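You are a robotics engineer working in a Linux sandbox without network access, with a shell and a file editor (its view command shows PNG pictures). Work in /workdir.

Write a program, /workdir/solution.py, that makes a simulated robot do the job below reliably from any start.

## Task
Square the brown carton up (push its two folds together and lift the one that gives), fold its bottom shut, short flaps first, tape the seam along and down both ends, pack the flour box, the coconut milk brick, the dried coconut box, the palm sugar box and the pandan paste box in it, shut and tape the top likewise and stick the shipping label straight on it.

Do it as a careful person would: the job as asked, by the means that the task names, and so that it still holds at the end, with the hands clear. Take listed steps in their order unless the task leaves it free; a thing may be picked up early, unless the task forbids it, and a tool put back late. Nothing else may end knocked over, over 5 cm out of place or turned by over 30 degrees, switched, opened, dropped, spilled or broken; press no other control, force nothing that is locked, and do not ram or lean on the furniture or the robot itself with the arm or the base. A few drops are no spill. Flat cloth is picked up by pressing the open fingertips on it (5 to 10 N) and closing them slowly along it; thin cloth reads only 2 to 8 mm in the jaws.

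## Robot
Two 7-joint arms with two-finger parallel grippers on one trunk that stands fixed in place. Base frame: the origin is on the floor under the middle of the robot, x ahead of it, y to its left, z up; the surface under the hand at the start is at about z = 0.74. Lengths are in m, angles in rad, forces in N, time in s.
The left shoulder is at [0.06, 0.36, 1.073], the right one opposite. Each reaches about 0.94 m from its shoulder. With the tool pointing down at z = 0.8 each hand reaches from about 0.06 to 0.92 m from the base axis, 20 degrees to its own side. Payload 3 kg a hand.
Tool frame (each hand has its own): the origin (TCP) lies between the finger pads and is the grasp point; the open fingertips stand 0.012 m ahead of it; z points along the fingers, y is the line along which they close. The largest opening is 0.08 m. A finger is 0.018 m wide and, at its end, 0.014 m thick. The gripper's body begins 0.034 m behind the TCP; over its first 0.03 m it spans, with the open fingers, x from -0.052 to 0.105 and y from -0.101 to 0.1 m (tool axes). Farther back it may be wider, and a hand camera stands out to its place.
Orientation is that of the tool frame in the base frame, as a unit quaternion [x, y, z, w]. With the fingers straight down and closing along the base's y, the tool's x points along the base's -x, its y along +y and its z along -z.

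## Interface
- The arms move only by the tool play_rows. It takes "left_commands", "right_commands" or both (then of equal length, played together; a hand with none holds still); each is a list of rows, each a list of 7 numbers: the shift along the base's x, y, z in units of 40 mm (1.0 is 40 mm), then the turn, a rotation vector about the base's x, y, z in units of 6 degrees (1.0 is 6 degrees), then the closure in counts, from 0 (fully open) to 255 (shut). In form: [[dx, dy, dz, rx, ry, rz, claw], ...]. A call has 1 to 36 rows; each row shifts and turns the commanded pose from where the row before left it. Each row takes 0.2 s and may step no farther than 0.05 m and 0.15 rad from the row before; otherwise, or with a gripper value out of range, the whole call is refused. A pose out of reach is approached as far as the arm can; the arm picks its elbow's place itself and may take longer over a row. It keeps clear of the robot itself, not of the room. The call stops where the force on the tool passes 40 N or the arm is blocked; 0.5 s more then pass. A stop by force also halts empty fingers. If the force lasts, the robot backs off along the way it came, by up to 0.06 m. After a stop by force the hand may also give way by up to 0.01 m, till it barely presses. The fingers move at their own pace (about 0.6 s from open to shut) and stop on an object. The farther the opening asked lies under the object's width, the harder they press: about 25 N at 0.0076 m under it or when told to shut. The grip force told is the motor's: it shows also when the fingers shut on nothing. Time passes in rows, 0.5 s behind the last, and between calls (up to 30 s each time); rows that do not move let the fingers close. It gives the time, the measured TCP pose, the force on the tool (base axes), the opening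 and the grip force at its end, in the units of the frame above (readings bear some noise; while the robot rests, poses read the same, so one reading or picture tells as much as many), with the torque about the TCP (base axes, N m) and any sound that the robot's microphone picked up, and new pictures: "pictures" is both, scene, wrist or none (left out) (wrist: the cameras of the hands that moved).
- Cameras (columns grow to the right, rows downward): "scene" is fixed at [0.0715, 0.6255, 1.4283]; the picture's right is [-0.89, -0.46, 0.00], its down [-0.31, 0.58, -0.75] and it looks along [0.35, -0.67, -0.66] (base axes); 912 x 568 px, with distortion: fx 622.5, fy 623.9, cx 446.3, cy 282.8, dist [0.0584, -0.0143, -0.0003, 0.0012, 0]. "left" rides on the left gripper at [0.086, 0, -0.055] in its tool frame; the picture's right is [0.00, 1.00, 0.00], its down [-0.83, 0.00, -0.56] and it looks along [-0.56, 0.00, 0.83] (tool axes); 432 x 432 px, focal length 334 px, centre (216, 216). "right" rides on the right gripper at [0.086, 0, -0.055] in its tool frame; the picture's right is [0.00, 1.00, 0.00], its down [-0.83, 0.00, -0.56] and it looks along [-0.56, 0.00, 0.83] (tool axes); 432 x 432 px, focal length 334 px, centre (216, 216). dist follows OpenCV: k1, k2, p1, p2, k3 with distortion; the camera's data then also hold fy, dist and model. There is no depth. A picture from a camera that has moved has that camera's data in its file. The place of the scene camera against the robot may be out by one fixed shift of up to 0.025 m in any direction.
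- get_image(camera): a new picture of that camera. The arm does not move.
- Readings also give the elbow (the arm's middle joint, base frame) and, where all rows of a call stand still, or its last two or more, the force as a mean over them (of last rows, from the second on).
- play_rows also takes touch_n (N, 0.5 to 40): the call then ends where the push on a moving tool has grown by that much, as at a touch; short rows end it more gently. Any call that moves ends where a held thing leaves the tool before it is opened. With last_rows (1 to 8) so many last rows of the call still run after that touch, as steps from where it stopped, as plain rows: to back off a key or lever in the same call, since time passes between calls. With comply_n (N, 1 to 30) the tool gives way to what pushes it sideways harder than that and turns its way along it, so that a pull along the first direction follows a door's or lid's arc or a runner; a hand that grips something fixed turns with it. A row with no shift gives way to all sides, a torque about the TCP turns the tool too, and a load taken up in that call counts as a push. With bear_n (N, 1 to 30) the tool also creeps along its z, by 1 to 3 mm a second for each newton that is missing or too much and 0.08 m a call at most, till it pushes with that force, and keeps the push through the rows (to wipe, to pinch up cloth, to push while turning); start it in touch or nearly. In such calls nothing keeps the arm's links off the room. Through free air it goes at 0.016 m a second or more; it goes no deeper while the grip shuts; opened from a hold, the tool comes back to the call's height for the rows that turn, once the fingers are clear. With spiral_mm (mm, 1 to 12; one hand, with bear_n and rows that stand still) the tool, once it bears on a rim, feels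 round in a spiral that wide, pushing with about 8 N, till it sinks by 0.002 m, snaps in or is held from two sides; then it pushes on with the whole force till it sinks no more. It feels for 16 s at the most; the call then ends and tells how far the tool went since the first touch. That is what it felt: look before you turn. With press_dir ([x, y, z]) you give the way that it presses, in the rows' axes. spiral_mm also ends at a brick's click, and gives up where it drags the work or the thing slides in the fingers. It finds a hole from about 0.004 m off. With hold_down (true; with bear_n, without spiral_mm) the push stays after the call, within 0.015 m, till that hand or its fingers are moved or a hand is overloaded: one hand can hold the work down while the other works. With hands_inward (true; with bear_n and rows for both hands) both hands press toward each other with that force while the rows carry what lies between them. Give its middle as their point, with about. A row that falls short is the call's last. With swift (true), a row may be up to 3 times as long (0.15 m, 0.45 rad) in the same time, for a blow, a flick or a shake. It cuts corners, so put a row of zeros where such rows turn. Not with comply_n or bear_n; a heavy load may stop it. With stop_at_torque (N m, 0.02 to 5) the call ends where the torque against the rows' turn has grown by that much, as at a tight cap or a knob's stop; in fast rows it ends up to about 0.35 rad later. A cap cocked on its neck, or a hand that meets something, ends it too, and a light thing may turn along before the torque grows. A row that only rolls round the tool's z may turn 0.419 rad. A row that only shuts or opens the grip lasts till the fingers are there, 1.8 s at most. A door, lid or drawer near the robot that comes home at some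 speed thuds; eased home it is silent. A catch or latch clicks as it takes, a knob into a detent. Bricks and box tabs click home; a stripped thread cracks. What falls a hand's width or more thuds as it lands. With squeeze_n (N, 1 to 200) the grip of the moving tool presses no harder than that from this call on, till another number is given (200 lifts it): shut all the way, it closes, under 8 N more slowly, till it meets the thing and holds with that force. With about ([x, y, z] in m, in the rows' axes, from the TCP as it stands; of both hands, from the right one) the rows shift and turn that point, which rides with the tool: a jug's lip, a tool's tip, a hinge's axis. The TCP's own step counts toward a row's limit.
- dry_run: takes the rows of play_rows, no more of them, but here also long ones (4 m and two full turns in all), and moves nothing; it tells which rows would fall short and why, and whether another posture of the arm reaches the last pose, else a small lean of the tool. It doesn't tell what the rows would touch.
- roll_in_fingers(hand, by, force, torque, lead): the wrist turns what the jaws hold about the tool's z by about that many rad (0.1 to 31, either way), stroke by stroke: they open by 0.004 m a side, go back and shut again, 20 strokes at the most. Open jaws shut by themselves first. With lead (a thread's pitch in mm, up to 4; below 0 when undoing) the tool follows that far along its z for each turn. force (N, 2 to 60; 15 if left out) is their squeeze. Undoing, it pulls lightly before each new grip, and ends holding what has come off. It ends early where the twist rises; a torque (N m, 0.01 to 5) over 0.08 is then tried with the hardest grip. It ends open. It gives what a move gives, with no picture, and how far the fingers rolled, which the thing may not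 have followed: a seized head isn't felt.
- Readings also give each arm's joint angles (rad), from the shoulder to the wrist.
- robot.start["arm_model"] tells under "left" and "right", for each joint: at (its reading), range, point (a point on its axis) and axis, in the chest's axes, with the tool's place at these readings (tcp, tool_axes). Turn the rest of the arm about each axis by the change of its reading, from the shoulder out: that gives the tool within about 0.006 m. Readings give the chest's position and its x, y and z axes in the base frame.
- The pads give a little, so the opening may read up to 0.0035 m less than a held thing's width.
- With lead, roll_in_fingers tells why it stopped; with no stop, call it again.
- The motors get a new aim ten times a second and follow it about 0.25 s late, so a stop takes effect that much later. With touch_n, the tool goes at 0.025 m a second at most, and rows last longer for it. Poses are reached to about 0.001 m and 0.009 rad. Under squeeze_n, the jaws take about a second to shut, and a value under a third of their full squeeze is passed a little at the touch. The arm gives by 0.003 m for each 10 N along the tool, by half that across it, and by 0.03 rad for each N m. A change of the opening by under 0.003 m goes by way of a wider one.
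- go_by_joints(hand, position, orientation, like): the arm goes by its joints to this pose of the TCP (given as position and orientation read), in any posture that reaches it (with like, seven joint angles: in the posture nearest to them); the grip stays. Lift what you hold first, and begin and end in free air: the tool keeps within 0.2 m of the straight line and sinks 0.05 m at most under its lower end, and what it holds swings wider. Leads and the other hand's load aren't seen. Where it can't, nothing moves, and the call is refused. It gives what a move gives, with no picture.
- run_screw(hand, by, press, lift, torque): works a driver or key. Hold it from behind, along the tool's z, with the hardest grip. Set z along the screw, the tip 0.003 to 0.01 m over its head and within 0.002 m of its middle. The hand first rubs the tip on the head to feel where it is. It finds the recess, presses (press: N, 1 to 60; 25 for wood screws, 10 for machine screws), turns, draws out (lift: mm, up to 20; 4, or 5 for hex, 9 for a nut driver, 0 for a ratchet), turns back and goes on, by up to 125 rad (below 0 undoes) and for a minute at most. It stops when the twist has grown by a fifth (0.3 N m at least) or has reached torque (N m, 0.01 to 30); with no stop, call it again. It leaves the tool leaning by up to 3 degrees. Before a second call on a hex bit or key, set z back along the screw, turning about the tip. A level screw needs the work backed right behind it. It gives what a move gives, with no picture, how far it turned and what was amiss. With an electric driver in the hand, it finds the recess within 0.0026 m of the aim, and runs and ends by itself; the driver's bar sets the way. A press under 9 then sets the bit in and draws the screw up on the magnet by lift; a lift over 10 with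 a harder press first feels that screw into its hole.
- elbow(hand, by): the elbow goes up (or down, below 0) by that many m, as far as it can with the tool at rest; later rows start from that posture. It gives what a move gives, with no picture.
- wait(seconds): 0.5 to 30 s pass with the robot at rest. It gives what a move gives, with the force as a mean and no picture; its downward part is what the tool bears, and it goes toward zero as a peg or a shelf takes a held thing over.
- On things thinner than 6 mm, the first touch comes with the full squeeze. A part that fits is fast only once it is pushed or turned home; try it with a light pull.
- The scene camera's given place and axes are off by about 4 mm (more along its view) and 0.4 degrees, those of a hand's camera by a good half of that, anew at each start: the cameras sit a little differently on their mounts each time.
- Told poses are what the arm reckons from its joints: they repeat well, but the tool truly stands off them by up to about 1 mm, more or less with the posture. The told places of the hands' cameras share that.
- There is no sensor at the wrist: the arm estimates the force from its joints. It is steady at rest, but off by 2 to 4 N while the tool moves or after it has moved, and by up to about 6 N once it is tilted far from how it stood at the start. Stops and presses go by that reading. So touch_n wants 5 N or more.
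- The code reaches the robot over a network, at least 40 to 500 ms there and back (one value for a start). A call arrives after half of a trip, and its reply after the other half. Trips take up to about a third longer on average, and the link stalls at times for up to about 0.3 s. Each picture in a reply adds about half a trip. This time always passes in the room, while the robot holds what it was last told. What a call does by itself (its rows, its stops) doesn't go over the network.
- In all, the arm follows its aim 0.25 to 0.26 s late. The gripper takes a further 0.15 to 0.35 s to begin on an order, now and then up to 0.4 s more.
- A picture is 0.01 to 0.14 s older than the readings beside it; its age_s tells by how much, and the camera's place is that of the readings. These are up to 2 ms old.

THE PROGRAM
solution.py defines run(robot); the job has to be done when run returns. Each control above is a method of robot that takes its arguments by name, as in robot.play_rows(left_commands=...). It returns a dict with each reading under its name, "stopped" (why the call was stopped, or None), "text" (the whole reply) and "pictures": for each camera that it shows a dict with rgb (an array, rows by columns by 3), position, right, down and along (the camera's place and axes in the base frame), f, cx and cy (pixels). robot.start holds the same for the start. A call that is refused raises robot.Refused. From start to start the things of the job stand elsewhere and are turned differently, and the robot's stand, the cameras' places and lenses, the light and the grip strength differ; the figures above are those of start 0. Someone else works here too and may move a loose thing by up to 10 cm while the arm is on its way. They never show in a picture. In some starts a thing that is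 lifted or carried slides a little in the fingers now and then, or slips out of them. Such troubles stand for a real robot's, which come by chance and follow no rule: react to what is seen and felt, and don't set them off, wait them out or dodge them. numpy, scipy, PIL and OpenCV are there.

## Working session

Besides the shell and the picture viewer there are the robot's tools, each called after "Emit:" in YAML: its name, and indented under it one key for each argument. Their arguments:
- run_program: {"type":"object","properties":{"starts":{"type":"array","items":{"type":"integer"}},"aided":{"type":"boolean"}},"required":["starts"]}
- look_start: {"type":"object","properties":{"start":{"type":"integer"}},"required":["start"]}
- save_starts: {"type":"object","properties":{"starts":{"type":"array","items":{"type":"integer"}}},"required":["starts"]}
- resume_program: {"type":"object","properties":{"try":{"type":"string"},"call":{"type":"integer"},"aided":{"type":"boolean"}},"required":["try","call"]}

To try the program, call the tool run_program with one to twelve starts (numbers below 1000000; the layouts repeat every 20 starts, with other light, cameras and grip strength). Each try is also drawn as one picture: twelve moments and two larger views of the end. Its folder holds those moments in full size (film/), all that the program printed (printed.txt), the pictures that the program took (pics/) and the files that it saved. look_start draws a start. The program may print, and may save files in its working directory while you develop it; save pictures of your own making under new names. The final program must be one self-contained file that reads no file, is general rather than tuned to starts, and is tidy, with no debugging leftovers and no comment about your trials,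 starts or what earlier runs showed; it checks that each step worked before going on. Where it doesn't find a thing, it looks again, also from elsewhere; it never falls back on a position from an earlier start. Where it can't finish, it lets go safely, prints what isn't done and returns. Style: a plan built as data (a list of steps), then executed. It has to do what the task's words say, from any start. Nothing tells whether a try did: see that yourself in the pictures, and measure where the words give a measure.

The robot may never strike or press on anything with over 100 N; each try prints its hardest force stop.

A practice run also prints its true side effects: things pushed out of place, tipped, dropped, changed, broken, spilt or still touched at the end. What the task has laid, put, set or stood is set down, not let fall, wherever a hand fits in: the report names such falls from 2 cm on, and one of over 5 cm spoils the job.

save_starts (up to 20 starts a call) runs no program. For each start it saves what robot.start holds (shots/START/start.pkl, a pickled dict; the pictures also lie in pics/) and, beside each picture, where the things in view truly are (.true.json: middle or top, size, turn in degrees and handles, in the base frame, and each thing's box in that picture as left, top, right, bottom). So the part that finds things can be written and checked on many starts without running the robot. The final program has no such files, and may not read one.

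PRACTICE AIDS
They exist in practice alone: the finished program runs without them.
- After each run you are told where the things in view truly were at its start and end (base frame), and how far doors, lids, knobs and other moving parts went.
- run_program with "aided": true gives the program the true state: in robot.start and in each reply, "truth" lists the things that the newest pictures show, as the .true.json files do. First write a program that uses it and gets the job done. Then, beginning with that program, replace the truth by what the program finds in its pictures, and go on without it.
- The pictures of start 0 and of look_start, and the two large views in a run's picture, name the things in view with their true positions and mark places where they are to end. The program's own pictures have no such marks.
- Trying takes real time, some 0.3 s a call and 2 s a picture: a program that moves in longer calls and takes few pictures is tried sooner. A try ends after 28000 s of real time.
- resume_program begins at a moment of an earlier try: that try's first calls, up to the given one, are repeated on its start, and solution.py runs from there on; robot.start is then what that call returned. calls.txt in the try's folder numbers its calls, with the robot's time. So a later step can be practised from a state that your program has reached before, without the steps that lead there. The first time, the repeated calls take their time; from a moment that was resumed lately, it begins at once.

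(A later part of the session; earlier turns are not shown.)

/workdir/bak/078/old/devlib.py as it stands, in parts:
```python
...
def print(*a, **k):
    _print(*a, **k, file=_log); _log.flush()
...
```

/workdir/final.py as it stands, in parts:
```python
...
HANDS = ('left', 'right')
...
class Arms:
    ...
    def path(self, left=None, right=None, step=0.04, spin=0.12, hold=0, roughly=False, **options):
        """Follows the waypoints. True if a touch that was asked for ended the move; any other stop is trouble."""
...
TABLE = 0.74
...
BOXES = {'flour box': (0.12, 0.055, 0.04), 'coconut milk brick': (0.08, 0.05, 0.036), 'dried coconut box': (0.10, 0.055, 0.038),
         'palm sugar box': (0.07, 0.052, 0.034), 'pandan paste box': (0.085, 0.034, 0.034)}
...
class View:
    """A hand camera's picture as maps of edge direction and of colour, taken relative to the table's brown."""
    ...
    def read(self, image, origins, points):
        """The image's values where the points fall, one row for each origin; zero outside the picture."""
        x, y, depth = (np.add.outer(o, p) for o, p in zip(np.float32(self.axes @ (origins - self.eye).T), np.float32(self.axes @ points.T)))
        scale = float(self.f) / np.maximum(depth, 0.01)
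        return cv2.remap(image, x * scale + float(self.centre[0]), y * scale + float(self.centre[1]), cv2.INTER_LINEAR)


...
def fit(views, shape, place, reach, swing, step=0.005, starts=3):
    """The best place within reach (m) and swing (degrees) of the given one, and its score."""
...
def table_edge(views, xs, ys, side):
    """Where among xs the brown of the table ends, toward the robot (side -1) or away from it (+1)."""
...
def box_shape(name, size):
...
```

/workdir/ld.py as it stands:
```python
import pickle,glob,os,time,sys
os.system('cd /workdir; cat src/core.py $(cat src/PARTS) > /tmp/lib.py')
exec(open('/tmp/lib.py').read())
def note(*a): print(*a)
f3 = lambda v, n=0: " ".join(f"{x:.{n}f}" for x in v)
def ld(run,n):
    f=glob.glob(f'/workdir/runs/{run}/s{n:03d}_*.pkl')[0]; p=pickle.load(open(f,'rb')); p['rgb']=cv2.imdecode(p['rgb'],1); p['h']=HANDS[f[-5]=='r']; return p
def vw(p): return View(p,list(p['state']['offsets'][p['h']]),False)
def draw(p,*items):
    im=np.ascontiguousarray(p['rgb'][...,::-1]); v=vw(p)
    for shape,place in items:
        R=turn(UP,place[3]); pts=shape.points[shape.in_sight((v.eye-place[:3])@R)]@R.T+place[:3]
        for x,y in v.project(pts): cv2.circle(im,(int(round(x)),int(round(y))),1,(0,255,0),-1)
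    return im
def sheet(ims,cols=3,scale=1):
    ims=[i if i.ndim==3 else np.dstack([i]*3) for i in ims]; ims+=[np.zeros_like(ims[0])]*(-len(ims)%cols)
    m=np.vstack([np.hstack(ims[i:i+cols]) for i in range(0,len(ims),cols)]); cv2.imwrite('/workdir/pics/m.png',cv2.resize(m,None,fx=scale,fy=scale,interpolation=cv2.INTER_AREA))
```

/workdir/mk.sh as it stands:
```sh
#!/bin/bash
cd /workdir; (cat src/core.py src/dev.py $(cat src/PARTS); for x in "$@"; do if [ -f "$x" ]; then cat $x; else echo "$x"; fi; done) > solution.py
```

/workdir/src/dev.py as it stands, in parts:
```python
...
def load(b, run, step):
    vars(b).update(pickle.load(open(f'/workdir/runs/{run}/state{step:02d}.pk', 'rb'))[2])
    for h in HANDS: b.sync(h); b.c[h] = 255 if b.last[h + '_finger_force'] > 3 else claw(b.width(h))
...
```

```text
truly, at the start (base frame, m): flour box middle [0.407, 0.086, 0.76], turned 8.0 degrees; brown carton inside top [0.392, -0.098, 0.828], turned -92.0 degrees; coconut milk brick middle [0.363, 0.185, 0.758], turned 46.0 degrees; dried coconut box middle [0.614, -0.023, 0.759], turned -104.0 degrees; palm sugar box middle [0.621, -0.345, 0.757], turned 18.0 degrees; pandan paste box middle [0.324, 0.291, 0.757], turned 13.0 degrees; shipping label middle [0.688, 0.117, 0.815], turned -51.0 degrees; label feeder middle [0.708, 0.133, 0.777], turned -51.0 degrees; wooden pusher middle [0.453, 0.325, 0.781], turned -90.0 degrees; carton leaflet middle [0.777, -0.179, 0.873], turned -90.0 degrees; brown carton back top flap middle [0.525, -0.273, 0.752], turned to 0.0 degrees (shut 90.0, open 0.0); press leaflet middle [0.792, -0.245, 1.383], turned -90.0 degrees; brown carton right top flap middle [0.52, -0.308, 0.745], turned to -0.0 degrees (shut 90.0, open 0.0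); brown carton front top flap middle [0.53, -0.103, 0.742], turned to 0.0 degrees (shut 90.0, open 0.0); brown carton back wall middle [0.431, -0.27, 0.752], turned to 178.0 degrees (shut 90.0, open 0.0); brown carton left top flap middle [0.528, -0.068, 0.749], turned to 0.0 degrees (shut 90.0, open 0.0)
truly, at the end (base frame, m): coconut milk brick middle [0.363, 0.185, 0.758], turned 46.0 degrees; palm sugar box middle [0.621, -0.345, 0.757], turned 18.0 degrees; pandan paste box middle [0.324, 0.291, 0.757], turned 13.0 degrees; brown carton right wall middle [0.445, -0.236, 0.837], turned to 90.0 degrees (shut 90.0, open 0.0); brown carton right top flap middle [0.533, -0.234, 0.853], turned to 0.0 degrees (shut 90.0, open 0.0); red tape gun middle [0.453, -0.482, 0.769], turned 9.0 degrees; crank handle middle [0.34, 0.376, 0.753], turned 0.0 degrees; brown carton right bottom flap middle [0.398, -0.194, 0.828], turned to 89.7 degrees (shut 90.0, open 0.0); brown carton back wall middle [0.426, -0.115, 0.922], turned to 90.0 degrees (shut 90.0, open 0.0); brown carton back top flap middle [0.518, -0.112, 0.938], turned to 1.3 degrees (shut 90.0, open 0.0); thumb nut middle [0.313, 0.473, 0.754], turned 90.0 degrees; brown carton back bottom flap middle [0.384, -0.116, 0.87], turned to 90.0 degrees (shut 90.0, open 0.0); thumb nut middle [0.313, 0.535, 0.754], turned 90.0 degrees; brown carton front bottom flap middle [0.4, -0.115, 0.784], turned to 90.0 degrees (shut 90.0, open 0.0); bearing block middle [0.318, 0.605, 0.762], turned -90.0 degrees
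truly, parts that move: brown carton back top flap turns from 90 (shut) to 0 (open) degrees: 0 at the start, 0 to 5.6 on the way, 1.3 at the end; brown carton right top flap turns from 90 (shut) to 0 (open) degrees: -0 at the start, -0 to -0 on the way, 0 at the end; brown carton front top flap turns from 90 (shut) to 0 (open) degrees: 0 at the start, -1.1 to 2.7 on the way, 0.3 at the end; brown carton back wall turns from 90 (shut) to 0 (open) degrees: 178 at the start, 47 to 178 on the way, 90 at the end; brown carton left top flap turns from 90 (shut) to 0 (open) degrees: 0 at the start, 0 to 0 on the way, -0 at the end; brown carton left wall turns from 90 (shut) to 0 (open) degrees: 2 at the start, 2 to 118.6 on the way, 90 at the end; brown carton left bottom flap turns from 90 (shut) to 0 (open) degrees: 0 at the start, 0 to 110.9 on the way, 89.7 at the end; brown carton front bottom flap turns from 90 (shut) to 0 (open) degrees: 0 at the start, 0 to 90.3 on the way, 90 at the end
turn it top up: stopped in row 14 (left hand): the force on the tool passed its limit at 50 N (the readings are from after the stop)
turn it top up: the carton is not to be seen
turn it top up: the carton is not to be seen
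turn it top up: stopped in row 15 (left hand): the force on the tool passed its limit at 46 N (the readings are from after the stop)
turn it top up: the carton is not to be seen
Not done: turn it top up; set it clear of the boxes; pack the flour box; pack the coconut milk brick; pack the dried coconut box; pack the palm sugar box; pack the pandan paste box; set it within easy reach; fold the short top flaps; fold the long top flaps; swing it round for the gun; tape the top; stick the label on; take the hands away

start 118: the program ran to its end; ended at 1334 s after 468 calls; force stops 0; side effects: none; picture: runs/078_start118/film.png
truly, at the start (base frame, m): brown carton middle [0.531, -0.1, 0.742], turned -88.0 degrees; flour box middle [0.605, 0.11, 0.76], turned -105.0 degrees; brown carton inside top [0.486, -0.101, 0.828], turned -88.0 degrees; coconut milk brick middle [0.468, 0.104, 0.758], turned 115.0 degrees; dried coconut box middle [0.778, -0.045, 0.759], turned -89.0 degrees; palm sugar box middle [0.747, -0.161, 0.757], turned -101.0 degrees; pandan paste box middle [0.518, 0.242, 0.757], turned 15.0 degrees; shipping label middle [0.742, 0.184, 0.815], turned -97.0 degrees; brown carton back wall middle [0.536, -0.27, 0.752], turned to 178.0 degrees (shut 90.0, open 0.0); wooden pusher middle [0.603, 0.325, 0.781], turned -90.0 degrees; brown carton right wall middle [0.537, -0.305, 0.745], turned to 2.0 degrees (shut 90.0, open 0.0); brown carton back bottom flap middle [0.443, -0.273, 0.752], turned to 0.0 degrees (shut 90.0, open 0.0); brown carton back top flap middle [0.63, -0.267, 0.752], turned to 0.0 degrees (shut 90.0, open 0.0); label feeder middle [0.768, 0.181, 0.777], turned -97.0 degrees; brown carton right bottom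 flap middle [0.448, -0.308, 0.745], turned to -0.0 degrees (shut 90.0, open 0.0); brown carton right top flap middle [0.627, -0.302, 0.745], turned to -0.0 degrees (shut 90.0, open 0.0)
truly, at the end (base frame, m): brown carton middle [0.583, -0.063, 0.792], turned -48.0 degrees; shipping label middle [0.555, -0.096, 0.845], turned -138.0 degrees; crank handle middle [0.491, 0.376, 0.753], turned 0.0 degrees; thumb nut middle [0.463, 0.473, 0.754], turned 90.0 degrees; brown carton back top flap middle [0.485, -0.15, 0.843], turned to 89.9 degrees (shut 90.0, open 0.0); brown carton right top flap middle [0.57, -0.18, 0.839], turned to 89.9 degrees (shut 90.0, open 0.0); brown carton back wall middle [0.453, -0.178, 0.792], turned to 90.1 degrees (shut 90.0, open 0.0); red tape gun middle [0.605, -0.479, 0.769], turned 14.0 degrees; brown carton right wall middle [0.598, -0.212, 0.792], turned to 89.9 degrees (shut 90.0, open 0.0); brown carton front top flap middle [0.55, -0.092, 0.843], turned to 90.2 degrees (shut 90.0, open 0.0); brown carton left top flap middle [0.466, -0.062, 0.839], turned to 89.9 degrees (shut 90.0, open 0.0)
truly, parts that move: brown carton back wall turns from 90 (shut) to 0 (open) degrees: 178 at the start, 46.8 to 178 on the way, 90.1 at the end; brown carton right wall turns from 90 (shut) to 0 (open) degrees: 2 at the start, 2 to 133.2 on the way, 89.9 at the end; brown carton back bottom flap turns from 90 (shut) to 0 (open) degrees: 0 at the start, 0 to 90.3 on the way, 90 at the end; brown carton back top flap turns from 90 (shut) to 0 (open) degrees: 0 at the start, 0 to 90.3 on the way, 89.9 at the end; brown carton right bottom flap turns from 90 (shut) to 0 (open) degrees: -0 at the start, -0 to 111 on the way, 89.7 at the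 end; brown carton right top flap turns from 90 (shut) to 0 (open) degrees: -0 at the start, -0.4 to 104.8 on the way, 89.9 at the end; brown carton left bottom flap turns from 90 (shut) to 0 (open) degrees: 0 at the start, 0 to 112.3 on the way, 89.7 at the end; brown carton front bottom flap turns from 90 (shut) to 0 (open) degrees: 0 at the start, 0 to 90.3 on the way, 90 at the end

start 100: the program ran to its end; ended at 1318 s after 474 calls; force stops 0; side effects: none; picture: runs/078_start100/film.png
truly, at the start (base frame, m): brown carton middle [0.381, 0.005, 0.742], turned -93.0 degrees; flour box middle [0.417, 0.195, 0.76], turned -4.0 degrees; brown carton inside top [0.336, 0.007, 0.828], turned -93.0 degrees; coconut milk brick middle [0.331, 0.293, 0.758], turned -34.0 degrees; dried coconut box middle [0.582, -0.023, 0.759], turned -81.0 degrees; palm sugar box middle [0.593, -0.243, 0.757], turned -92.0 degrees; pandan paste box middle [0.42, 0.302, 0.757], turned 89.0 degrees; shipping label middle [0.65, 0.249, 0.815], turned -60.0 degrees; wooden pusher middle [0.453, 0.425, 0.781], turned -90.0 degrees; carton leaflet middle [0.766, -0.047, 0.873], turned -90.0 degrees; label feeder middle [0.672, 0.262, 0.777], turned -60.0 degrees; brown carton back top flap middle [0.465, -0.17, 0.752], turned to 0.0 degrees (shut 90.0, open 0.0); red tape gun middle [0.522, -0.385, 0.769], turned -2.0 degrees; brown carton back wall middle [0.372, -0.165, 0.752], turned to 178.0 degrees (shut 90.0, open 0.0); brown carton front top flap middle [0.475, 0.0, 0.742], turned to 0.0 degrees (shut 90.0, open 0.0); crank handle middle [0.34, 0.476, 0.753], turned 0.0 degrees
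truly, at the end (base frame, m): brown carton middle [0.505, -0.036, 0.792], turned -48.0 degrees; shipping label middle [0.482, -0.068, 0.845], turned -138.0 degrees; wooden pusher middle [0.453, 0.425, 0.781], turned -90.0 degrees; red tape gun middle [0.527, -0.389, 0.769], turned -2.0 degrees; crank handle middle [0.34, 0.476, 0.753], turned 0.0 degrees; brown carton right top flap middle [0.493, -0.153, 0.839], turned to 89.9 degrees (shut 90.0, open 0.0); brown carton back top flap middle [0.408, -0.123, 0.843], turned to 90.0 degrees (shut 90.0, open 0.0); brown carton right wall middle [0.521, -0.185, 0.792], turned to 89.9 degrees (shut 90.0, open 0.0); brown carton back wall middle [0.375, -0.152, 0.792], turned to 90.1 degrees (shut 90.0, open 0.0); red checked napkin middle [0.455, -0.664, 0.763], its own corners [[0.455, -0.569, 0.741], [0.555, -0.627, 0.741], [0.485, -0.714, 0.744], [0.365, -0.648, 0.741]], 19% lying open; label feeder middle [0.672, 0.262, 0.777], turned -60.0 degrees; brown carton front top flap middle [0.473, -0.065, 0.843], turned to 90.2 degrees (shut 90.0, open 0.0); brown carton left top flap middle [0.388, -0.035, 0.839], turned to 89.9 degrees (shut 90.0, open 0.0); brown carton left wall middle [0.359, -0.003, 0.792], turned to 89.9 degrees (shut 90.0, open 0.0)
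truly, parts that move: brown carton back top flap turns from 90 (shut) to 0 (open) degrees: 0 at the start, 0 to 90.3 on the way, 90 at the end; brown carton back wall turns from 90 (shut) to 0 (open) degrees: 178 at the start, 46.9 to 178 on the way, 90.1 at the end; brown carton front top flap turns from 90 (shut) to 0 (open) degrees: 0 at the start, -1.6 to 90.3 on the way, 90.2 at the end; brown carton left wall turns from 90 (shut) to 0 (open) degrees: 2 at the start, 2 to 133.1 on the way, 89.9 at the end; brown carton left top flap turns from 90 (shut) to 0 (open) degrees: 0 at the start, 0 to 102.3 on the way, 89.9 at the end; brown carton back bottom flap turns from 90 (shut) to 0 (open) degrees: 0 at the start, 0 to 90.3 on the way, 90 at the end; brown carton left bottom flap turns from 90 (shut) to 0 (open) degrees: 0 at the start, 0 to 112.5 on the way, 89.7 at the end; brown carton right wall turns from 90 (shut) to 0 (open) degrees: 2 at the start, 2 to 119.1 on the way, 89.9 at the end
pack the pandan paste box: the fingers have missed the pandan paste box

start 102: the program ran to its end; ended at 1316 s after 484 calls; force stops 0; side effects: none; picture: runs/078_start102/film.png
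truly, at the start (base frame, m): brown carton middle [0.464, -0.043, 0.742], turned -83.0 degrees; flour box middle [0.399, 0.133, 0.76], turned -7.0 degrees; brown carton inside top [0.42, -0.048, 0.828], turned -83.0 degrees; coconut milk brick middle [0.408, 0.23, 0.758], turned -1.0 degrees; dried coconut box middle [0.673, 0.015, 0.759], turned -109.0 degrees; palm sugar box middle [0.685, -0.124, 0.757], turned 75.0 degrees; pandan paste box middle [0.525, 0.168, 0.757], turned -59.0 degrees; shipping label middle [0.659, 0.205, 0.815], turned -119.0 degrees; brown carton back top flap middle [0.579, -0.199, 0.752], turned to 0.0 degrees (shut 90.0, open 0.0); brown carton back wall middle [0.486, -0.211, 0.752], turned to 178.0 degrees (shut 90.0, open 0.0); wooden pusher middle [0.503, 0.375, 0.781], turned -90.0 degrees; brown carton back bottom flap middle [0.393, -0.223, 0.752], turned to 0.0 degrees (shut 90.0, open 0.0); label feeder middle [0.682, 0.193, 0.777], turned -119.0 degrees; red tape gun middle [0.502, -0.437, 0.769], turned 8.0 degrees; brown carton front top flap middle [0.557, -0.03, 0.742], turned to 0.0 degrees (shut 90.0, open 0.0); brown carton left top flap middle [0.549, 0.004, 0.749], turned to 0.0 degrees (shut 90.0, open 0.0)
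truly, at the end (base frame, m): brown carton middle [0.547, -0.068, 0.792], turned -49.0 degrees; shipping label middle [0.516, -0.098, 0.845], turned -139.0 degrees; wooden pusher middle [0.503, 0.375, 0.781], turned -90.0 degrees; red tape gun middle [0.505, -0.439, 0.769], turned 9.0 degrees; brown carton right top flap middle [0.532, -0.184, 0.839], turned to 89.9 degrees (shut 90.0, open 0.0); brown carton back top flap middle [0.448, -0.154, 0.843], turned to 90.0 degrees (shut 90.0, open 0.0); brown carton back wall middle [0.415, -0.182, 0.792], turned to 90.1 degrees (shut 90.0, open 0.0); brown carton right wall middle [0.561, -0.217, 0.792], turned to 89.9 degrees (shut 90.0, open 0.0); brown carton front top flap middle [0.514, -0.096, 0.843], turned to 90.2 degrees (shut 90.0, open 0.0); brown carton left top flap middle [0.429, -0.065, 0.839], turned to 89.9 degrees (shut 90.0, open 0.0); label feeder middle [0.682, 0.193, 0.777], turned -119.0 degrees; red checked napkin middle [0.505, -0.714, 0.763], its own corners [[0.505, -0.62, 0.741], [0.605, -0.677, 0.741], [0.534, -0.764, 0.744], [0.414, -0.699, 0.741]], 19% lying open; grater frame middle [0.573, 0.61, 0.812], turned -90.0 degrees
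truly, parts that move: brown carton back top flap turns from 90 (shut) to 0 (open) degrees: 0 at the start, 0 to 90.3 on the way, 90 at the end; brown carton back wall turns from 90 (shut) to 0 (open) degrees: 178 at the start, 47.1 to 178 on the way, 90.1 at the end; brown carton back bottom flap turns from 90 (shut) to 0 (open) degrees: 0 at the start, 0 to 90.3 on the way, 90 at the end; brown carton front top flap turns from 90 (shut) to 0 (open) degrees: 0 at the start, -1.2 to 90.3 on the way, 90.2 at the end; brown carton left top flap turns from 90 (shut) to 0 (open) degrees: 0 at the start, 0 to 101 on the way, 89.9 at the end; brown carton front bottom flap turns from 90 (shut) to 0 (open) degrees: 0 at the start, 0 to 90.3 on the way, 90 at the end; brown carton left bottom flap turns from 90 (shut) to 0 (open) degrees: 0 at the start, 0 to 113.1 on the way, 89.7 at the end; brown carton left wall turns from 90 (shut) to 0 (open) degrees: 2 at the start, 2 to 132.9 on the way, 89.9 at the end

start 103: the program ran to its end; ended at 1472 s after 546 calls; force stops 1, the hardest at 46 N; side effects: none; picture: runs/078_start103/film.png
truly, at the start (base frame, m): brown carton middle [0.433, -0.05, 0.742], turned -90.0 degrees; flour box middle [0.314, 0.239, 0.76], turned -96.0 degrees; brown carton inside top [0.388, -0.05, 0.828], turned -90.0 degrees; coconut milk brick middle [0.622, 0.135, 0.758], turned 12.0 degrees; dried coconut box middle [0.621, -0.005, 0.759], turned -92.0 degrees; palm sugar box middle [0.613, -0.292, 0.757], turned 107.0 degrees; pandan paste box middle [0.458, 0.262, 0.757], turned -138.0 degrees; shipping label middle [0.553, 0.24, 0.815], turned -90.0 degrees; label feeder middle [0.579, 0.24, 0.777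], turned -90.0 degrees; wooden pusher middle [0.453, 0.375, 0.781], turned -90.0 degrees; brown carton back top flap middle [0.527, -0.22, 0.752], turned to 0.0 degrees (shut 90.0, open 0.0); brown carton right top flap middle [0.523, -0.255, 0.745], turned to -0.0 degrees (shut 90.0, open 0.0); press leaflet middle [0.792, -0.195, 1.383], turned -90.0 degrees; carton leaflet middle [0.782, -0.135, 0.873], turned -90.0 degrees; brown carton back wall middle [0.433, -0.22, 0.752], turned to 178.0 degrees (shut 90.0, open 0.0); brown carton right wall middle [0.433, -0.255, 0.745], turned to 2.0 degrees (shut 90.0, open 0.0)
truly, at the end (base frame, m): brown carton middle [0.506, -0.063, 0.792], turned -48.0 degrees; shipping label middle [0.476, -0.098, 0.845], turned -138.0 degrees; wooden pusher middle [0.453, 0.375, 0.781], turned -90.0 degrees; red tape gun middle [0.462, -0.466, 0.769], turned 11.0 degrees; crank handle middle [0.34, 0.426, 0.753], turned 0.0 degrees; brown carton right top flap middle [0.494, -0.179, 0.839], turned to 89.9 degrees (shut 90.0, open 0.0); brown carton back top flap middle [0.409, -0.15, 0.843], turned to 90.0 degrees (shut 90.0, open 0.0); label feeder middle [0.582, 0.24, 0.777], turned -90.0 degrees; brown carton right wall middle [0.522, -0.212, 0.792], turned to 89.9 degrees (shut 90.0, open 0.0); brown carton back wall middle [0.377, -0.178, 0.792], turned to 90.1 degrees (shut 90.0, open 0.0); thumb nut middle [0.313, 0.523, 0.754], turned 90.0 degrees; brown carton front top flap middle [0.474, -0.091, 0.843], turned to 90.2 degrees (shut 90.0, open 0.0); thumb nut middle [0.313, 0.585, 0.754], turned 90.0 degrees; grater frame middle [0.523, 0.61, 0.812], turned -90.0 degrees; brown carton left top flap middle [0.389,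 -0.062, 0.839], turned to 89.9 degrees (shut 90.0, open 0.0); brown carton back bottom flap middle [0.409, -0.15, 0.742], turned to 90.0 degrees (shut 90.0, open 0.0)
truly, parts that move: brown carton back top flap turns from 90 (shut) to 0 (open) degrees: 0 at the start, 0 to 90.3 on the way, 90 at the end; brown carton right top flap turns from 90 (shut) to 0 (open) degrees: -0 at the start, -1.5 to 103.9 on the way, 89.9 at the end; brown carton back wall turns from 90 (shut) to 0 (open) degrees: 178 at the start, 47.2 to 178 on the way, 90.1 at the end; brown carton right wall turns from 90 (shut) to 0 (open) degrees: 2 at the start, 2 to 132.8 on the way, 89.9 at the end; brown carton back bottom flap turns from 90 (shut) to 0 (open) degrees: 0 at the start, 0 to 90.3 on the way, 90 at the end; brown carton left wall turns from 90 (shut) to 0 (open) degrees: 2 at the start, 2 to 118.6 on the way, 89.9 at the end; brown carton front bottom flap turns from 90 (shut) to 0 (open) degrees: 0 at the start, 0 to 90.3 on the way, 90 at the end; brown carton left bottom flap turns from 90 (shut) to 0 (open) degrees: 0 at the start, 0 to 111.3 on the way, 89.7 at the end
pack the coconut milk brick: something is in the way of the coconut milk brick
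pack the coconut milk brick: stopped in row 8 (left hand): the force on the tool passed its limit at 46 N (the readings are from after the stop)
pack the pandan paste box: the fingers have missed the pandan paste box

start 112: the program ran to its end; ended at 1213 s after 432 calls; force stops 0; side effects: none; picture: runs/078_start112/film.png
truly, at the start (base frame, m): flour box middle [0.529, 0.267, 0.76], turned 115.0 degrees; brown carton inside top [0.359, 0.047, 0.828], turned -80.0 degrees; coconut milk brick middle [0.356, 0.318, 0.758], turned -100.0 degrees; dried coconut box middle [0.612, 0.059, 0.759], turned -108.0 degrees; palm sugar box middle [0.642, -0.208, 0.757], turned 137.0 degrees; pandan paste box middle [0.433, 0.357, 0.757], turned -94.0 degrees; shipping label middle [0.669, 0.308, 0.815], turned -120.0 degrees; wooden pusher middle [0.503, 0.425, 0.781], turned -90.0 degrees; brown carton back top flap middle [0.525, -0.097, 0.752], turned to 0.0 degrees (shut 90.0, open 0.0); brown carton right top flap middle [0.527, -0.132, 0.745], turned to -0.0 degrees (shut 90.0, open 0.0); crank handle middle [0.39, 0.476, 0.753], turned 0.0 degrees; brown carton back wall middle [0.432, -0.113, 0.752], turned to 178.0 degrees (shut 90.0, open 0.0); brown carton right wall middle [0.438, -0.148, 0.745], turned to 2.0 degrees (shut 90.0, open 0.0); brown carton front top flap middle [0.496, 0.071, 0.742], turned to 0.0 degrees (shut 90.0, open 0.0); brown carton left top flap middle [0.486, 0.104, 0.749], turned to 0.0 degrees (shut 90.0, open 0.0); thumb nut middle [0.363, 0.573, 0.754], turned 90.0 degrees
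truly, at the end (base frame, m): brown carton middle [0.547, -0.045, 0.792], turned -49.0 degrees; shipping label middle [0.515, -0.077, 0.845], turned -139.0 degrees; red tape gun middle [0.576, -0.407, 0.769], turned 8.0 degrees; brown carton right top flap middle [0.534, -0.162, 0.839], turned to 89.9 degrees (shut 90.0, open 0.0); brown carton back top flap middle [0.449, -0.132, 0.843], turned to 89.9 degrees (shut 90.0, open 0.0); brown carton back wall middle [0.417, -0.16, 0.792], turned to 90.1 degrees (shut 90.0, open 0.0); brown carton right wall middle [0.563, -0.194, 0.792], turned to 89.9 degrees (shut 90.0, open 0.0); red checked napkin middle [0.505, -0.664, 0.763], its own corners [[0.505, -0.569, 0.741], [0.605, -0.627, 0.741], [0.535, -0.714, 0.744], [0.415, -0.648, 0.741]], 19% lying open; brown carton front top flap middle [0.515, -0.074, 0.843], turned to 90.2 degrees (shut 90.0, open 0.0); thumb nut middle [0.363, 0.635, 0.754], turned 90.0 degrees; brown carton left top flap middle [0.43, -0.044, 0.839], turned to 89.9 degrees (shut 90.0, open 0.0); brown carton left wall middle [0.401, -0.012, 0.792], turned to 89.9 degrees (shut 90.0, open 0.0)
truly, parts that move: brown carton back top flap turns from 90 (shut) to 0 (open) degrees: 0 at the start, 0 to 90.3 on the way, 89.9 at the end; brown carton right top flap turns from 90 (shut) to 0 (open) degrees: -0 at the start, -1.5 to 105.5 on the way, 89.9 at the end; brown carton back wall turns from 90 (shut) to 0 (open) degrees: 178 at the start, 47.3 to 178 on the way, 90.1 at the end; brown carton right wall turns from 90 (shut) to 0 (open) degrees: 2 at the start, 2 to 132.7 on the way, 89.9 at the end; brown carton front top flap turns from 90 (shut) to 0 (open) degrees: 0 at the start,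 -2.4 to 90.3 on the way, 90.2 at the end; brown carton left top flap turns from 90 (shut) to 0 (open) degrees: 0 at the start, 0 to 105.1 on the way, 89.9 at the end; brown carton left wall turns from 90 (shut) to 0 (open) degrees: 2 at the start, 2 to 118.8 on the way, 89.9 at the end; brown carton back bottom flap turns from 90 (shut) to 0 (open) degrees: 0 at the start, 0 to 90.3 on the way, 90 at the end
```

View /workdir/runs/078_start116/film.png

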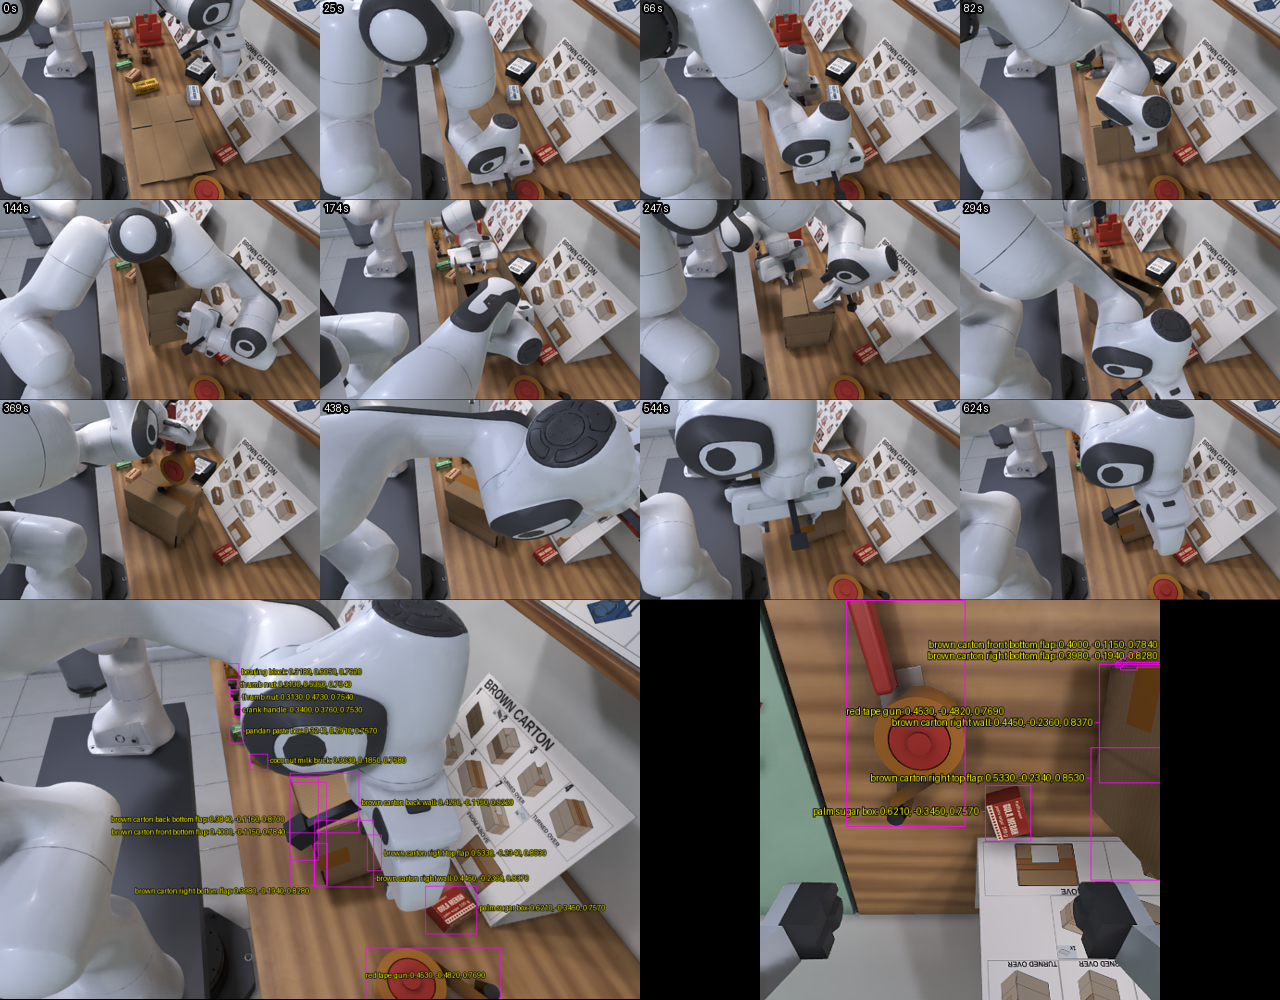

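View /workdir/runs/078_start108/film.png

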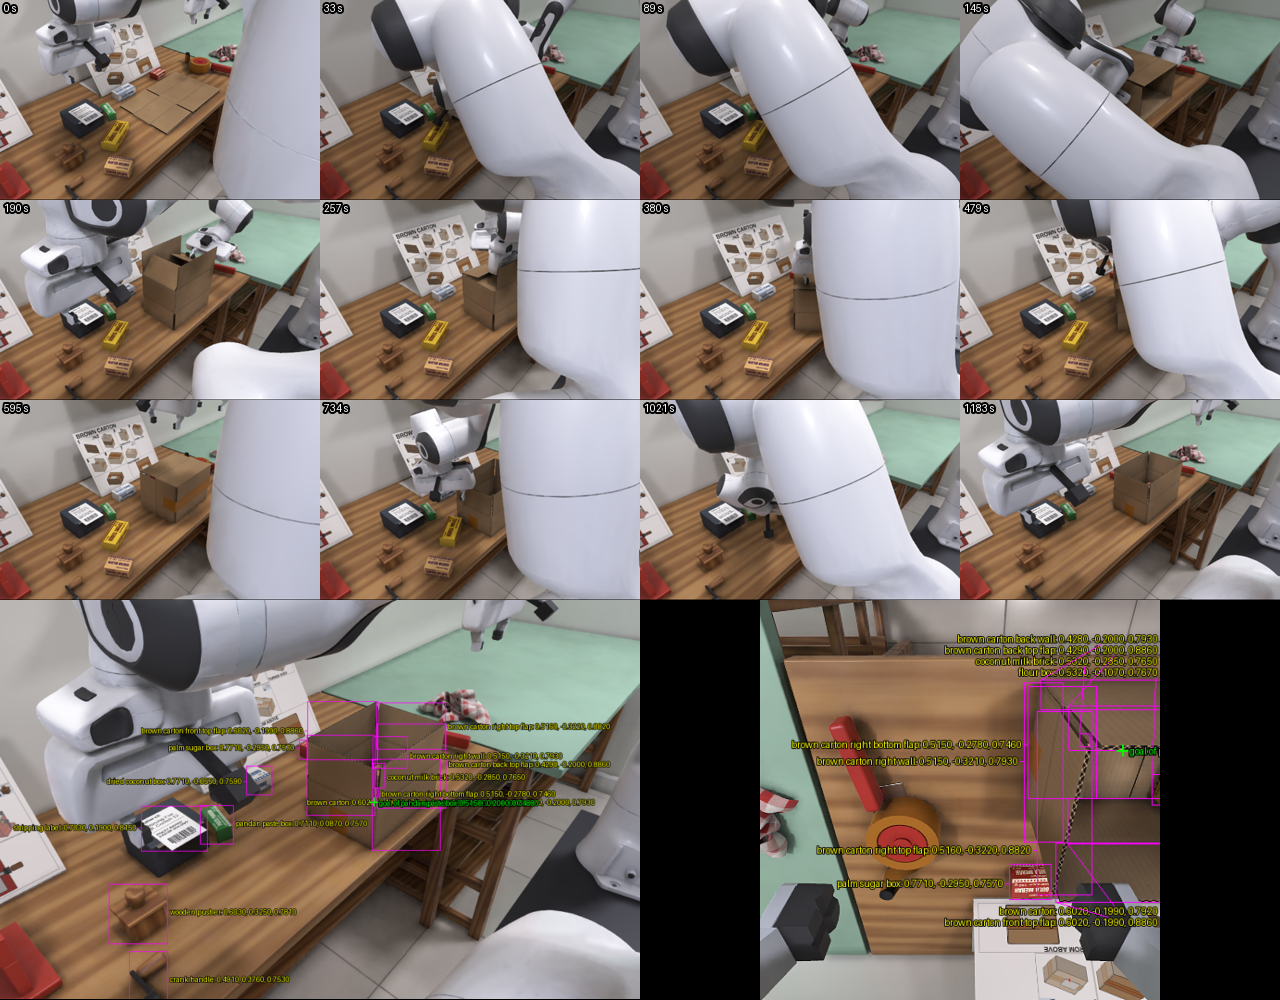

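```bash
cd /workdir; ls runs/078_start116 runs/078_start116/pics | head -30; head -c 1500 runs/078_start116/calls.txt; echo; sed -n 150,190p runs/078_start116/calls.txt | cut -c1-250
```

```text
runs/078_start116:
calls.txt
film
film.png
pics
printed.txt
solution.py

runs/078_start116/pics:
000_left.json
000_left.png
000_right.json
000_right.png
000_scene.json
000_scene.png
002_left.json
002_left.png
003_right.json
003_right.png
006_left.json
006_left.png
007_right.json
007_right.png
010_left.json
010_left.png
011_right.json
011_right.png
030_right.json
030_right.png
045_right.json
1 2.2 s play_rows
2 2.3 s get_image
3 2.6 s get_image
4 7.3 s play_rows
5 7.4 s get_image
6 7.6 s get_image
7 17.8 s play_rows
8 17.9 s get_image
9 18.2 s get_image
10 20.5 s play_rows
11 24.7 s play_rows
12 26.6 s play_rows
13 27.8 s play_rows
14 29.2 s play_rows
15 31.5 s play_rows
16 32.9 s play_rows
17 40.1 s play_rows
18 60.8 s wait
19 65.8 s play_rows
20 66.8 s play_rows
21 71.4 s play_rows
22 71.5 s get_image
23 74.9 s play_rows
24 76.5 s play_rows
25 81.1 s play_rows
26 82.5 s play_rows
27 84.8 s play_rows
28 87.3 s play_rows
29 117.9 s wait
30 122.1 s play_rows
31 123.2 s play_rows
32 126.8 s play_rows
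33 126.9 s get_image
34 131.6 s play_rows
35 131.7 s get_image
36 131.9 s get_image
37 132.4 s dry_run
38 136.0 s play_rows
39 138.0 s play_rows
40 139.6 s play_rows
41 144.3 s play_rows
42 146.7 s play_rows
43 148.3 s play_rows
44 153.2 s play_rows
45 157.6 s play_rows
46 162.7 s go_by_joints
47 167.1 s play_rows
48 167.3 s get_image
49 167.5 s get_image
50 170.9 s play_rows
51 174.5 s play_rows
52 176.3 s play_rows
53 191.9 s wait
54 194.4 s play_rows
55 195.6 s play_rows
56 199.2 s play_rows
57 199.3 s get_image
58 199.6 s get_image
59 203.4 s play_rows
60 205.0 s play_rows
61 207.2 s play_rows
62 210.8 s play_rows
63 215.6 s play_rows
64 217.8 s play_rows
65 221.1 s play_rows
66 226.1 s play_rows
67 246.7 s wait
68 250.1 s play_rows
69 253.8 s play_rows
70 253.9 s get_image
71 254.1 s get_image
72 254.7 s dry_run
73 258.4 s play_rows
74 260.4 s play_rows
75 261.6 s
150 481.6 s play_rows
151 481.8 s get_image
152 482.0 s get_image
153 482.5 s dry_run
154 487.7 s play_rows
155 489.7 s play_rows
156 490.9 s play_rows
157 496.0 s play_rows
158 498.3 s play_rows
159 499.9 s play_rows
160 502.9 s play_rows
161 505.7 s play_rows
162 505.8 s get_image
163 506.1 s get_image
164 509.1 s play_rows
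165 509.3 s get_image
166 509.5 s get_image
167 512.2 s play_rows
168 512.3 s get_image
169 512.5 s get_image
170 512.9 s dry_run
171 516.3 s play_rows
172 518.0 s play_rows
173 518.8 s play_rows
174 520.0 s play_rows
175 520.9 s play_rows
176 525.5 s play_rows
177 531.0 s go_by_joints
178 535.9 s play_rows
179 536.8 s go_by_joints
180 541.3 s play_rows
181 541.4 s get_image
182 541.6 s get_image
183 543.1 s play_rows
184 543.9 s play_rows
185 544.8 s play_rows
186 545.6 s play_rows
187 550.0 s play_rows
188 550.8 s go_by_joints
189 555.2 s play_rows
190 556.1 s go_by_joints
```

```bash
cd /workdir && cat runs/078_start116/pics/002_left.json | head -c 600; echo; ls runs/078_start116/pics/*.png | xargs -n1 basename | tr '\n' ' '; cat > rp.py <<'EOF'
import json, glob, os, sys
exec(open('/workdir/ld.py').read())
def pics(run):
    out=[]; offs={h:[] for h in HANDS}
    for f in sorted(glob.glob(f'/workdir/runs/{run}/pics/*.png')):
        if '000_' in f: continue
        p=json.load(open(f[:-4]+'.json')); p['rgb']=cv2.imread(f)[...,::-1]; p['h']='left' if 'left' in f else 'right'; p['n']=os.path.basename(f)[:-4]
        out.append(p)
    for h in HANDS:
        for p in [p for p in out if p['h']==h][:2]: View(p,offs[h],True)
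    for p in out: p['state']={'offsets':offs}
    return out
EOF
python3 - <<'EOF'
exec(open('/workdir/rp.py').read())
P=pics('078_start116'); V=[vw(p) for p in P[:4]]
front=table_edge(V[:1],(0.437-0.26,0.437-0.08),(0.06,0.45),-1); print(front)
x=front+0.16; items=[]
for name in BOXES:
    found=[fit([v],box_shape(name,BOXES[name]),[x+0.07,v.eye[1],TABLE,0],0.26,90,0.009) for v in V]
    print(name,[(f3(f[0][:2]*1000),round(f[0][3]),round(f[1],2)) for f in found])
sheet([np.ascontiguousarray(p['rgb'][...,::-1]) for p in P[:4]+[p for p in P if p['n'][:3] in ('218','219','223','224','222')]][:6])
EOF
```

```text
{"position": [0.3306, 0.2003, 1.2202], "right": [0.0177, 0.9993, -0.0337], "down": [0.9285, -0.0039, 0.3713], "along": [0.3709, -0.0379, -0.9279], "f": 333.7, "cx": 216.0, "cy": 216.0, "age_s": 0.031}
000_left.png 000_right.png 000_scene.png 002_left.png 003_right.png 006_left.png 007_right.png 010_left.png 011_right.png 030_right.png 045_right.png 047_left.png 048_right.png 064_left.png 065_right.png 075_left.png 076_right.png 091_left.png 092_right.png 106_left.png 107_right.png 110_right.png 119_left.png 171_left.png 172_right.png 183_left.png 184_right.png 195_left.png 196_right.png 198_left.png 199_right.png 201_left.png 202_right.png 215_left.png 216_right.png 227_left.png 228_right.png 239_left.png 240_right.png 242_left.png 243_right.png 256_left.png 257_right.png 0.25300000000000006
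flour box [('408 90', 8, np.float64(1.0)), ('407 89', 8, np.float64(1.1)), ('408 88', 9, np.float64(0.6)), ('379 -534', 9, np.float64(0.29))]
coconut milk brick [('364 188', 46, np.float64(1.36)), ('340 -173', -2, np.float64(0.63)), ('417 92', 9, np.float64(0.65)), ('629 -343', 17, np.float64(0.68))]
dried coconut box [('615 -18', 75, np.float64(1.06)), ('616 -21', 76, np.float64(1.01)), ('615 -19', 75, np.float64(1.18)), ('735 -365', -1, np.float64(0.28))]
palm sugar box [('558 475', -3, np.float64(0.47)), ('601 -340', -90, np.float64(0.67)), ('691 92', -51, np.float64(0.35)), ('624 -344', 18, np.float64(1.09))]
pandan paste box [('325 293', 13, np.float64(0.96)), ('727 25', 14, np.float64(0.29)), ('694 177', 40, np.float64(0.45)), ('577 -632', 0, np.float64(0.25))]
```

```bash
cd /workdir && python3 - <<'EOF'
exec(open('/workdir/rp.py').read())
P={p['n'][:3]:p for p in pics('078_start116')}
sheet([np.ascontiguousarray(P[k]['rgb'][...,::-1]) for k in ('183','184','195','196','201','202')])
for k in ('183','195','198','201','215','227','239'): print(k,P[k]['position'])
EOF
```

```text
183 [0.4413, 0.1215, 1.1955]
195 [0.4404, 0.1009, 1.1948]
198 [0.3798, -0.0144, 1.1956]
201 [0.2963, -0.057, 1.1953]
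215 [0.3234, -0.0747, 1.1957]
227 [0.3227, -0.0732, 1.1953]
239 [0.3226, -0.0746, 1.1949]
```

View /workdir/pics/m.png

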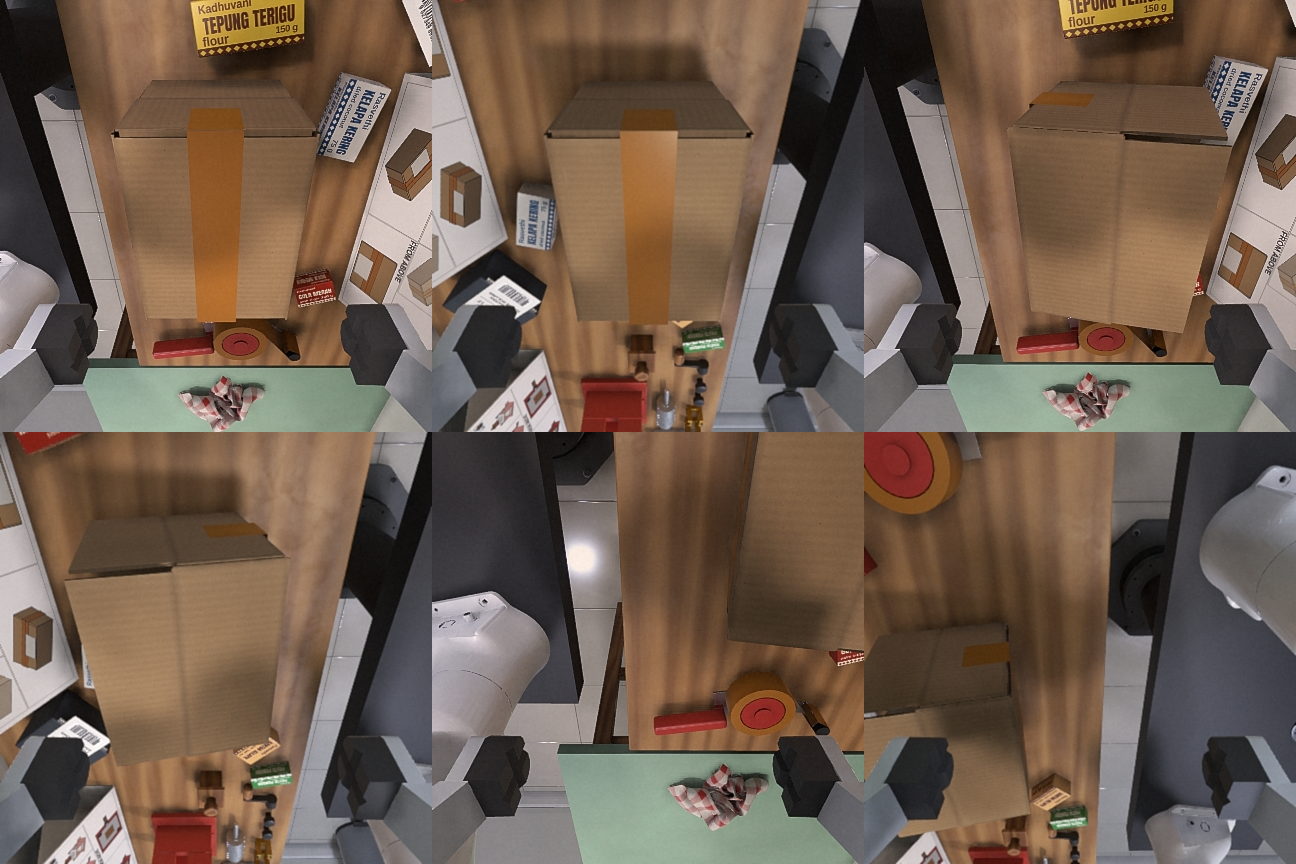

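```bash
cd /workdir && cat rooms.py | cut -c1-260; ./mk.sh "TRUST=1; LIMIT[:]=[900,2700]"; for L in 16 8; do (echo "LAY=$L"; cat mock.py) | python3 - 2>&1 | tail -2; grep -v "^  \[\|^     " /tmp/mock_start$L/log.txt | grep "^[0-9]\|spot\|variant\|shove" | cut -c1-70 | tr '\n' ';'; echo; done
```

```text
exec(open('/workdir/ld.py').read())
LS=pickle.load(open('/workdir/layouts.pk','rb'))
for n in range(20):
    Lay=LS[n]; b=Packer.__new__(Packer); b.sizes=dict(BOXES); b.packed={}; b.roll=90; b.flaps=[[90,90],[0,0]]; b.shear=90
    FR=round((Lay['wooden pusher']['centre'][0]-.203)*20)/20 if 'wooden pusher' in Lay else .3; b.front=FR; b.back=FR+.425
    tr=lambda k,d:A([*Lay[k]['centre'][:2],.74,Lay[k]['yaw']]) if k in Lay else A(d,float)
    b.places={k:tr(k,[3,3,.74,0]) for k in BOXES}; b.places['label']=tr('shipping label',0)+[0,0,0,90]; b.places['carton']=A([-3,-3,.74,-90]); b.places['gun']=A([3,-3,.74,0])
    b.places['pusher']=tr('wooden pusher',[3,3,.74,0]); o=f'{n}:'
    for k in BOXES:
        if k not in Lay: o+=' ?'; continue
        way,room=b.best_grasp(k); pz=''
        if 0:
            d=distance(hand_hull(over_box(b.places[k],BOXES[k],*way[1:]),b.opening(k)),tr('wooden pusher',0),(0,0),.068,.058,.082)
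            pz=f' P{d*1000:.0f}' if d<.006 else ''
        o+=f" |{way[0][0]}{way[1]:.0f}"+(f",{way[2]},{way[3]},{way[4]*1000:.0f},{way[5]*1000:.0f}" if way[2:]!=(0,8,0,0) else '')+f" r{min(room*1000,99):.0f}{pz}"
    print(o)
    if n in (3,15,13) and len(sys.argv)>1:
        k={3:'coconut milk brick'}.get(n,'pandan paste box'); way,room=b.best_grasp(k)
        print({q[:6]:f3(v[:2]*1000)+f' {v[3]:.0f}' for q,v in b.places.items() if abs(v[0])<2})
        pose=over_box(b.places[k],BOXES[k],*way[1:]); H=np.vstack([hand_hull(pose,b.opening(k)),wrist_hull(way[0],pose)])
        for bl in b.blocks([k,'carton']):
            d=distance(H[:,None],*bl)
            if d.min()<.008: print('   ',f3(bl[0][:2]*1000),bl[2:],round(d.min()*1000),f3((H[d.argmin()]-pose[0])@pose[1]*1000))
0 find everything #0 t=0 real=0;1 push the folds together #6 t=6 real=0;2 set the carton square #24 t=71 real=1;3 turn it bottom up #35 t=126 real=1;   spot 440 -140 room 17;4 fold the short bottom flaps #48 t=161 real=2;5 fold the long bottom flaps #60 t=194 real=2;6 swing it round for the gun #73 t=248 real=2;   spot 440 -120 room 36;7 tape the bottom #81 t=268 real=3;8 swing it back #142 t=446 real=4;   spot 440 -100 room 17;9 turn it on its side #158 t=485 real=5;   spot 430 -90 room 12;10 turn it top up #169 t=509 real=5;   spot 440 -100 room 12;11 set it clear of the boxes #180 t=534 real=6;   spot 430 -140 room 12;12 pack the flour box #194 t=559 real=7;   variant left 8 12 8 [0, 0] 10;13 pack the coconut milk brick #219 t=611 real=8;   variant left 46 0 8 [0, 0] 31;14 pack the dried coconut box #238 t=653 real=8;   spot 390 -200 room 29;   variant right 76 12 8 [0, 0] 10;15 pack the palm sugar box #275 t=727 real=10;   variant right 18 0 8 [0, 0] 11;16 pack the pandan paste box #294 t=767 real=11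;   variant left 0 0 8 [0, 0] 53;17 set it within easy reach #314 t=808 real=11;   spot 440 -100 room 48;18 fold the short top flaps #328 t=836 real=12;19 fold the long top flaps #340 t=869 real=12;20 swing it round for the gun #353 t=923 real=13;   spot 440 -120 room 31;21 tape the top #364 t=946 real=13;22 stick the label on #425 t=1125 real=14;23 take the hands away #456 t=1198 real=15;99 end #457 t=1203 real=15;
0 find everything #0 t=0 real=0;1 push the folds together #6 t=6 real=0;2 set the carton square #24 t=71 real=1;3 turn it bottom up #35 t=126 real=1;   spot 525 -150 room 11;4 fold the short bottom flaps #46 t=151 real=2;5 fold the long bottom flaps #58 t=185 real=2;6 swing it round for the gun #71 t=239 real=2;   spot 515 -120 room 96;7 tape the bottom #79 t=258 real=3;8 swing it back #140 t=436 real=4;   spot 515 -130 room 16;9 turn it on its side #156 t=475 real=5;   spot 515 -170 room 12;10 turn it top up #167 t=499 real=6;   spot 515 -100 room 18;11 set it clear of the boxes #178 t=524 real=6;   spot 515 -100 room 18;12 pack the flour box #181 t=527 real=8;   variant left 115 12 8 [0, 0] 17;13 pack the coconut milk brick #206 t=585 real=9;   variant left 30 0 8 [0, 0] 46;14 pack the dried coconut box #225 t=626 real=9;   spot 515 -170 room 41;   shove right True -50 2 -2 6 -2 0 0;   variant right 88 -6 8 [0, 0] 14;15 pack the palm sugar box #270 t=720 real=18;   spot 515 -50 room 25;   variant right -87 -18 8 [0, 0] 12;16 pack the pandan paste box #307 t=802 real=20;   spot 515 -100 room 26;   shove left True 24 -6 -2 -3 75 0 10;   shove left True 24 -6 -2 -3 75 0 10;   variant left -15 -6 8 [0.012, 0] -2;17 set it within easy reach #343 t=876 real=33;   spot 515 -100 room 26;18 fold the short top flaps #346 t=880 real=33;19 fold the long top flaps #355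 t=911 real=34;20 swing it round for the gun #368 t=965 real=34;   spot 515 -120 room 66;21 tape the top #379 t=988 real=35;22 stick the label on #440 t=1166 real=36;23 take the hands away #476 t=1253 real=37;99 end #479 t=1267 real=37;
```

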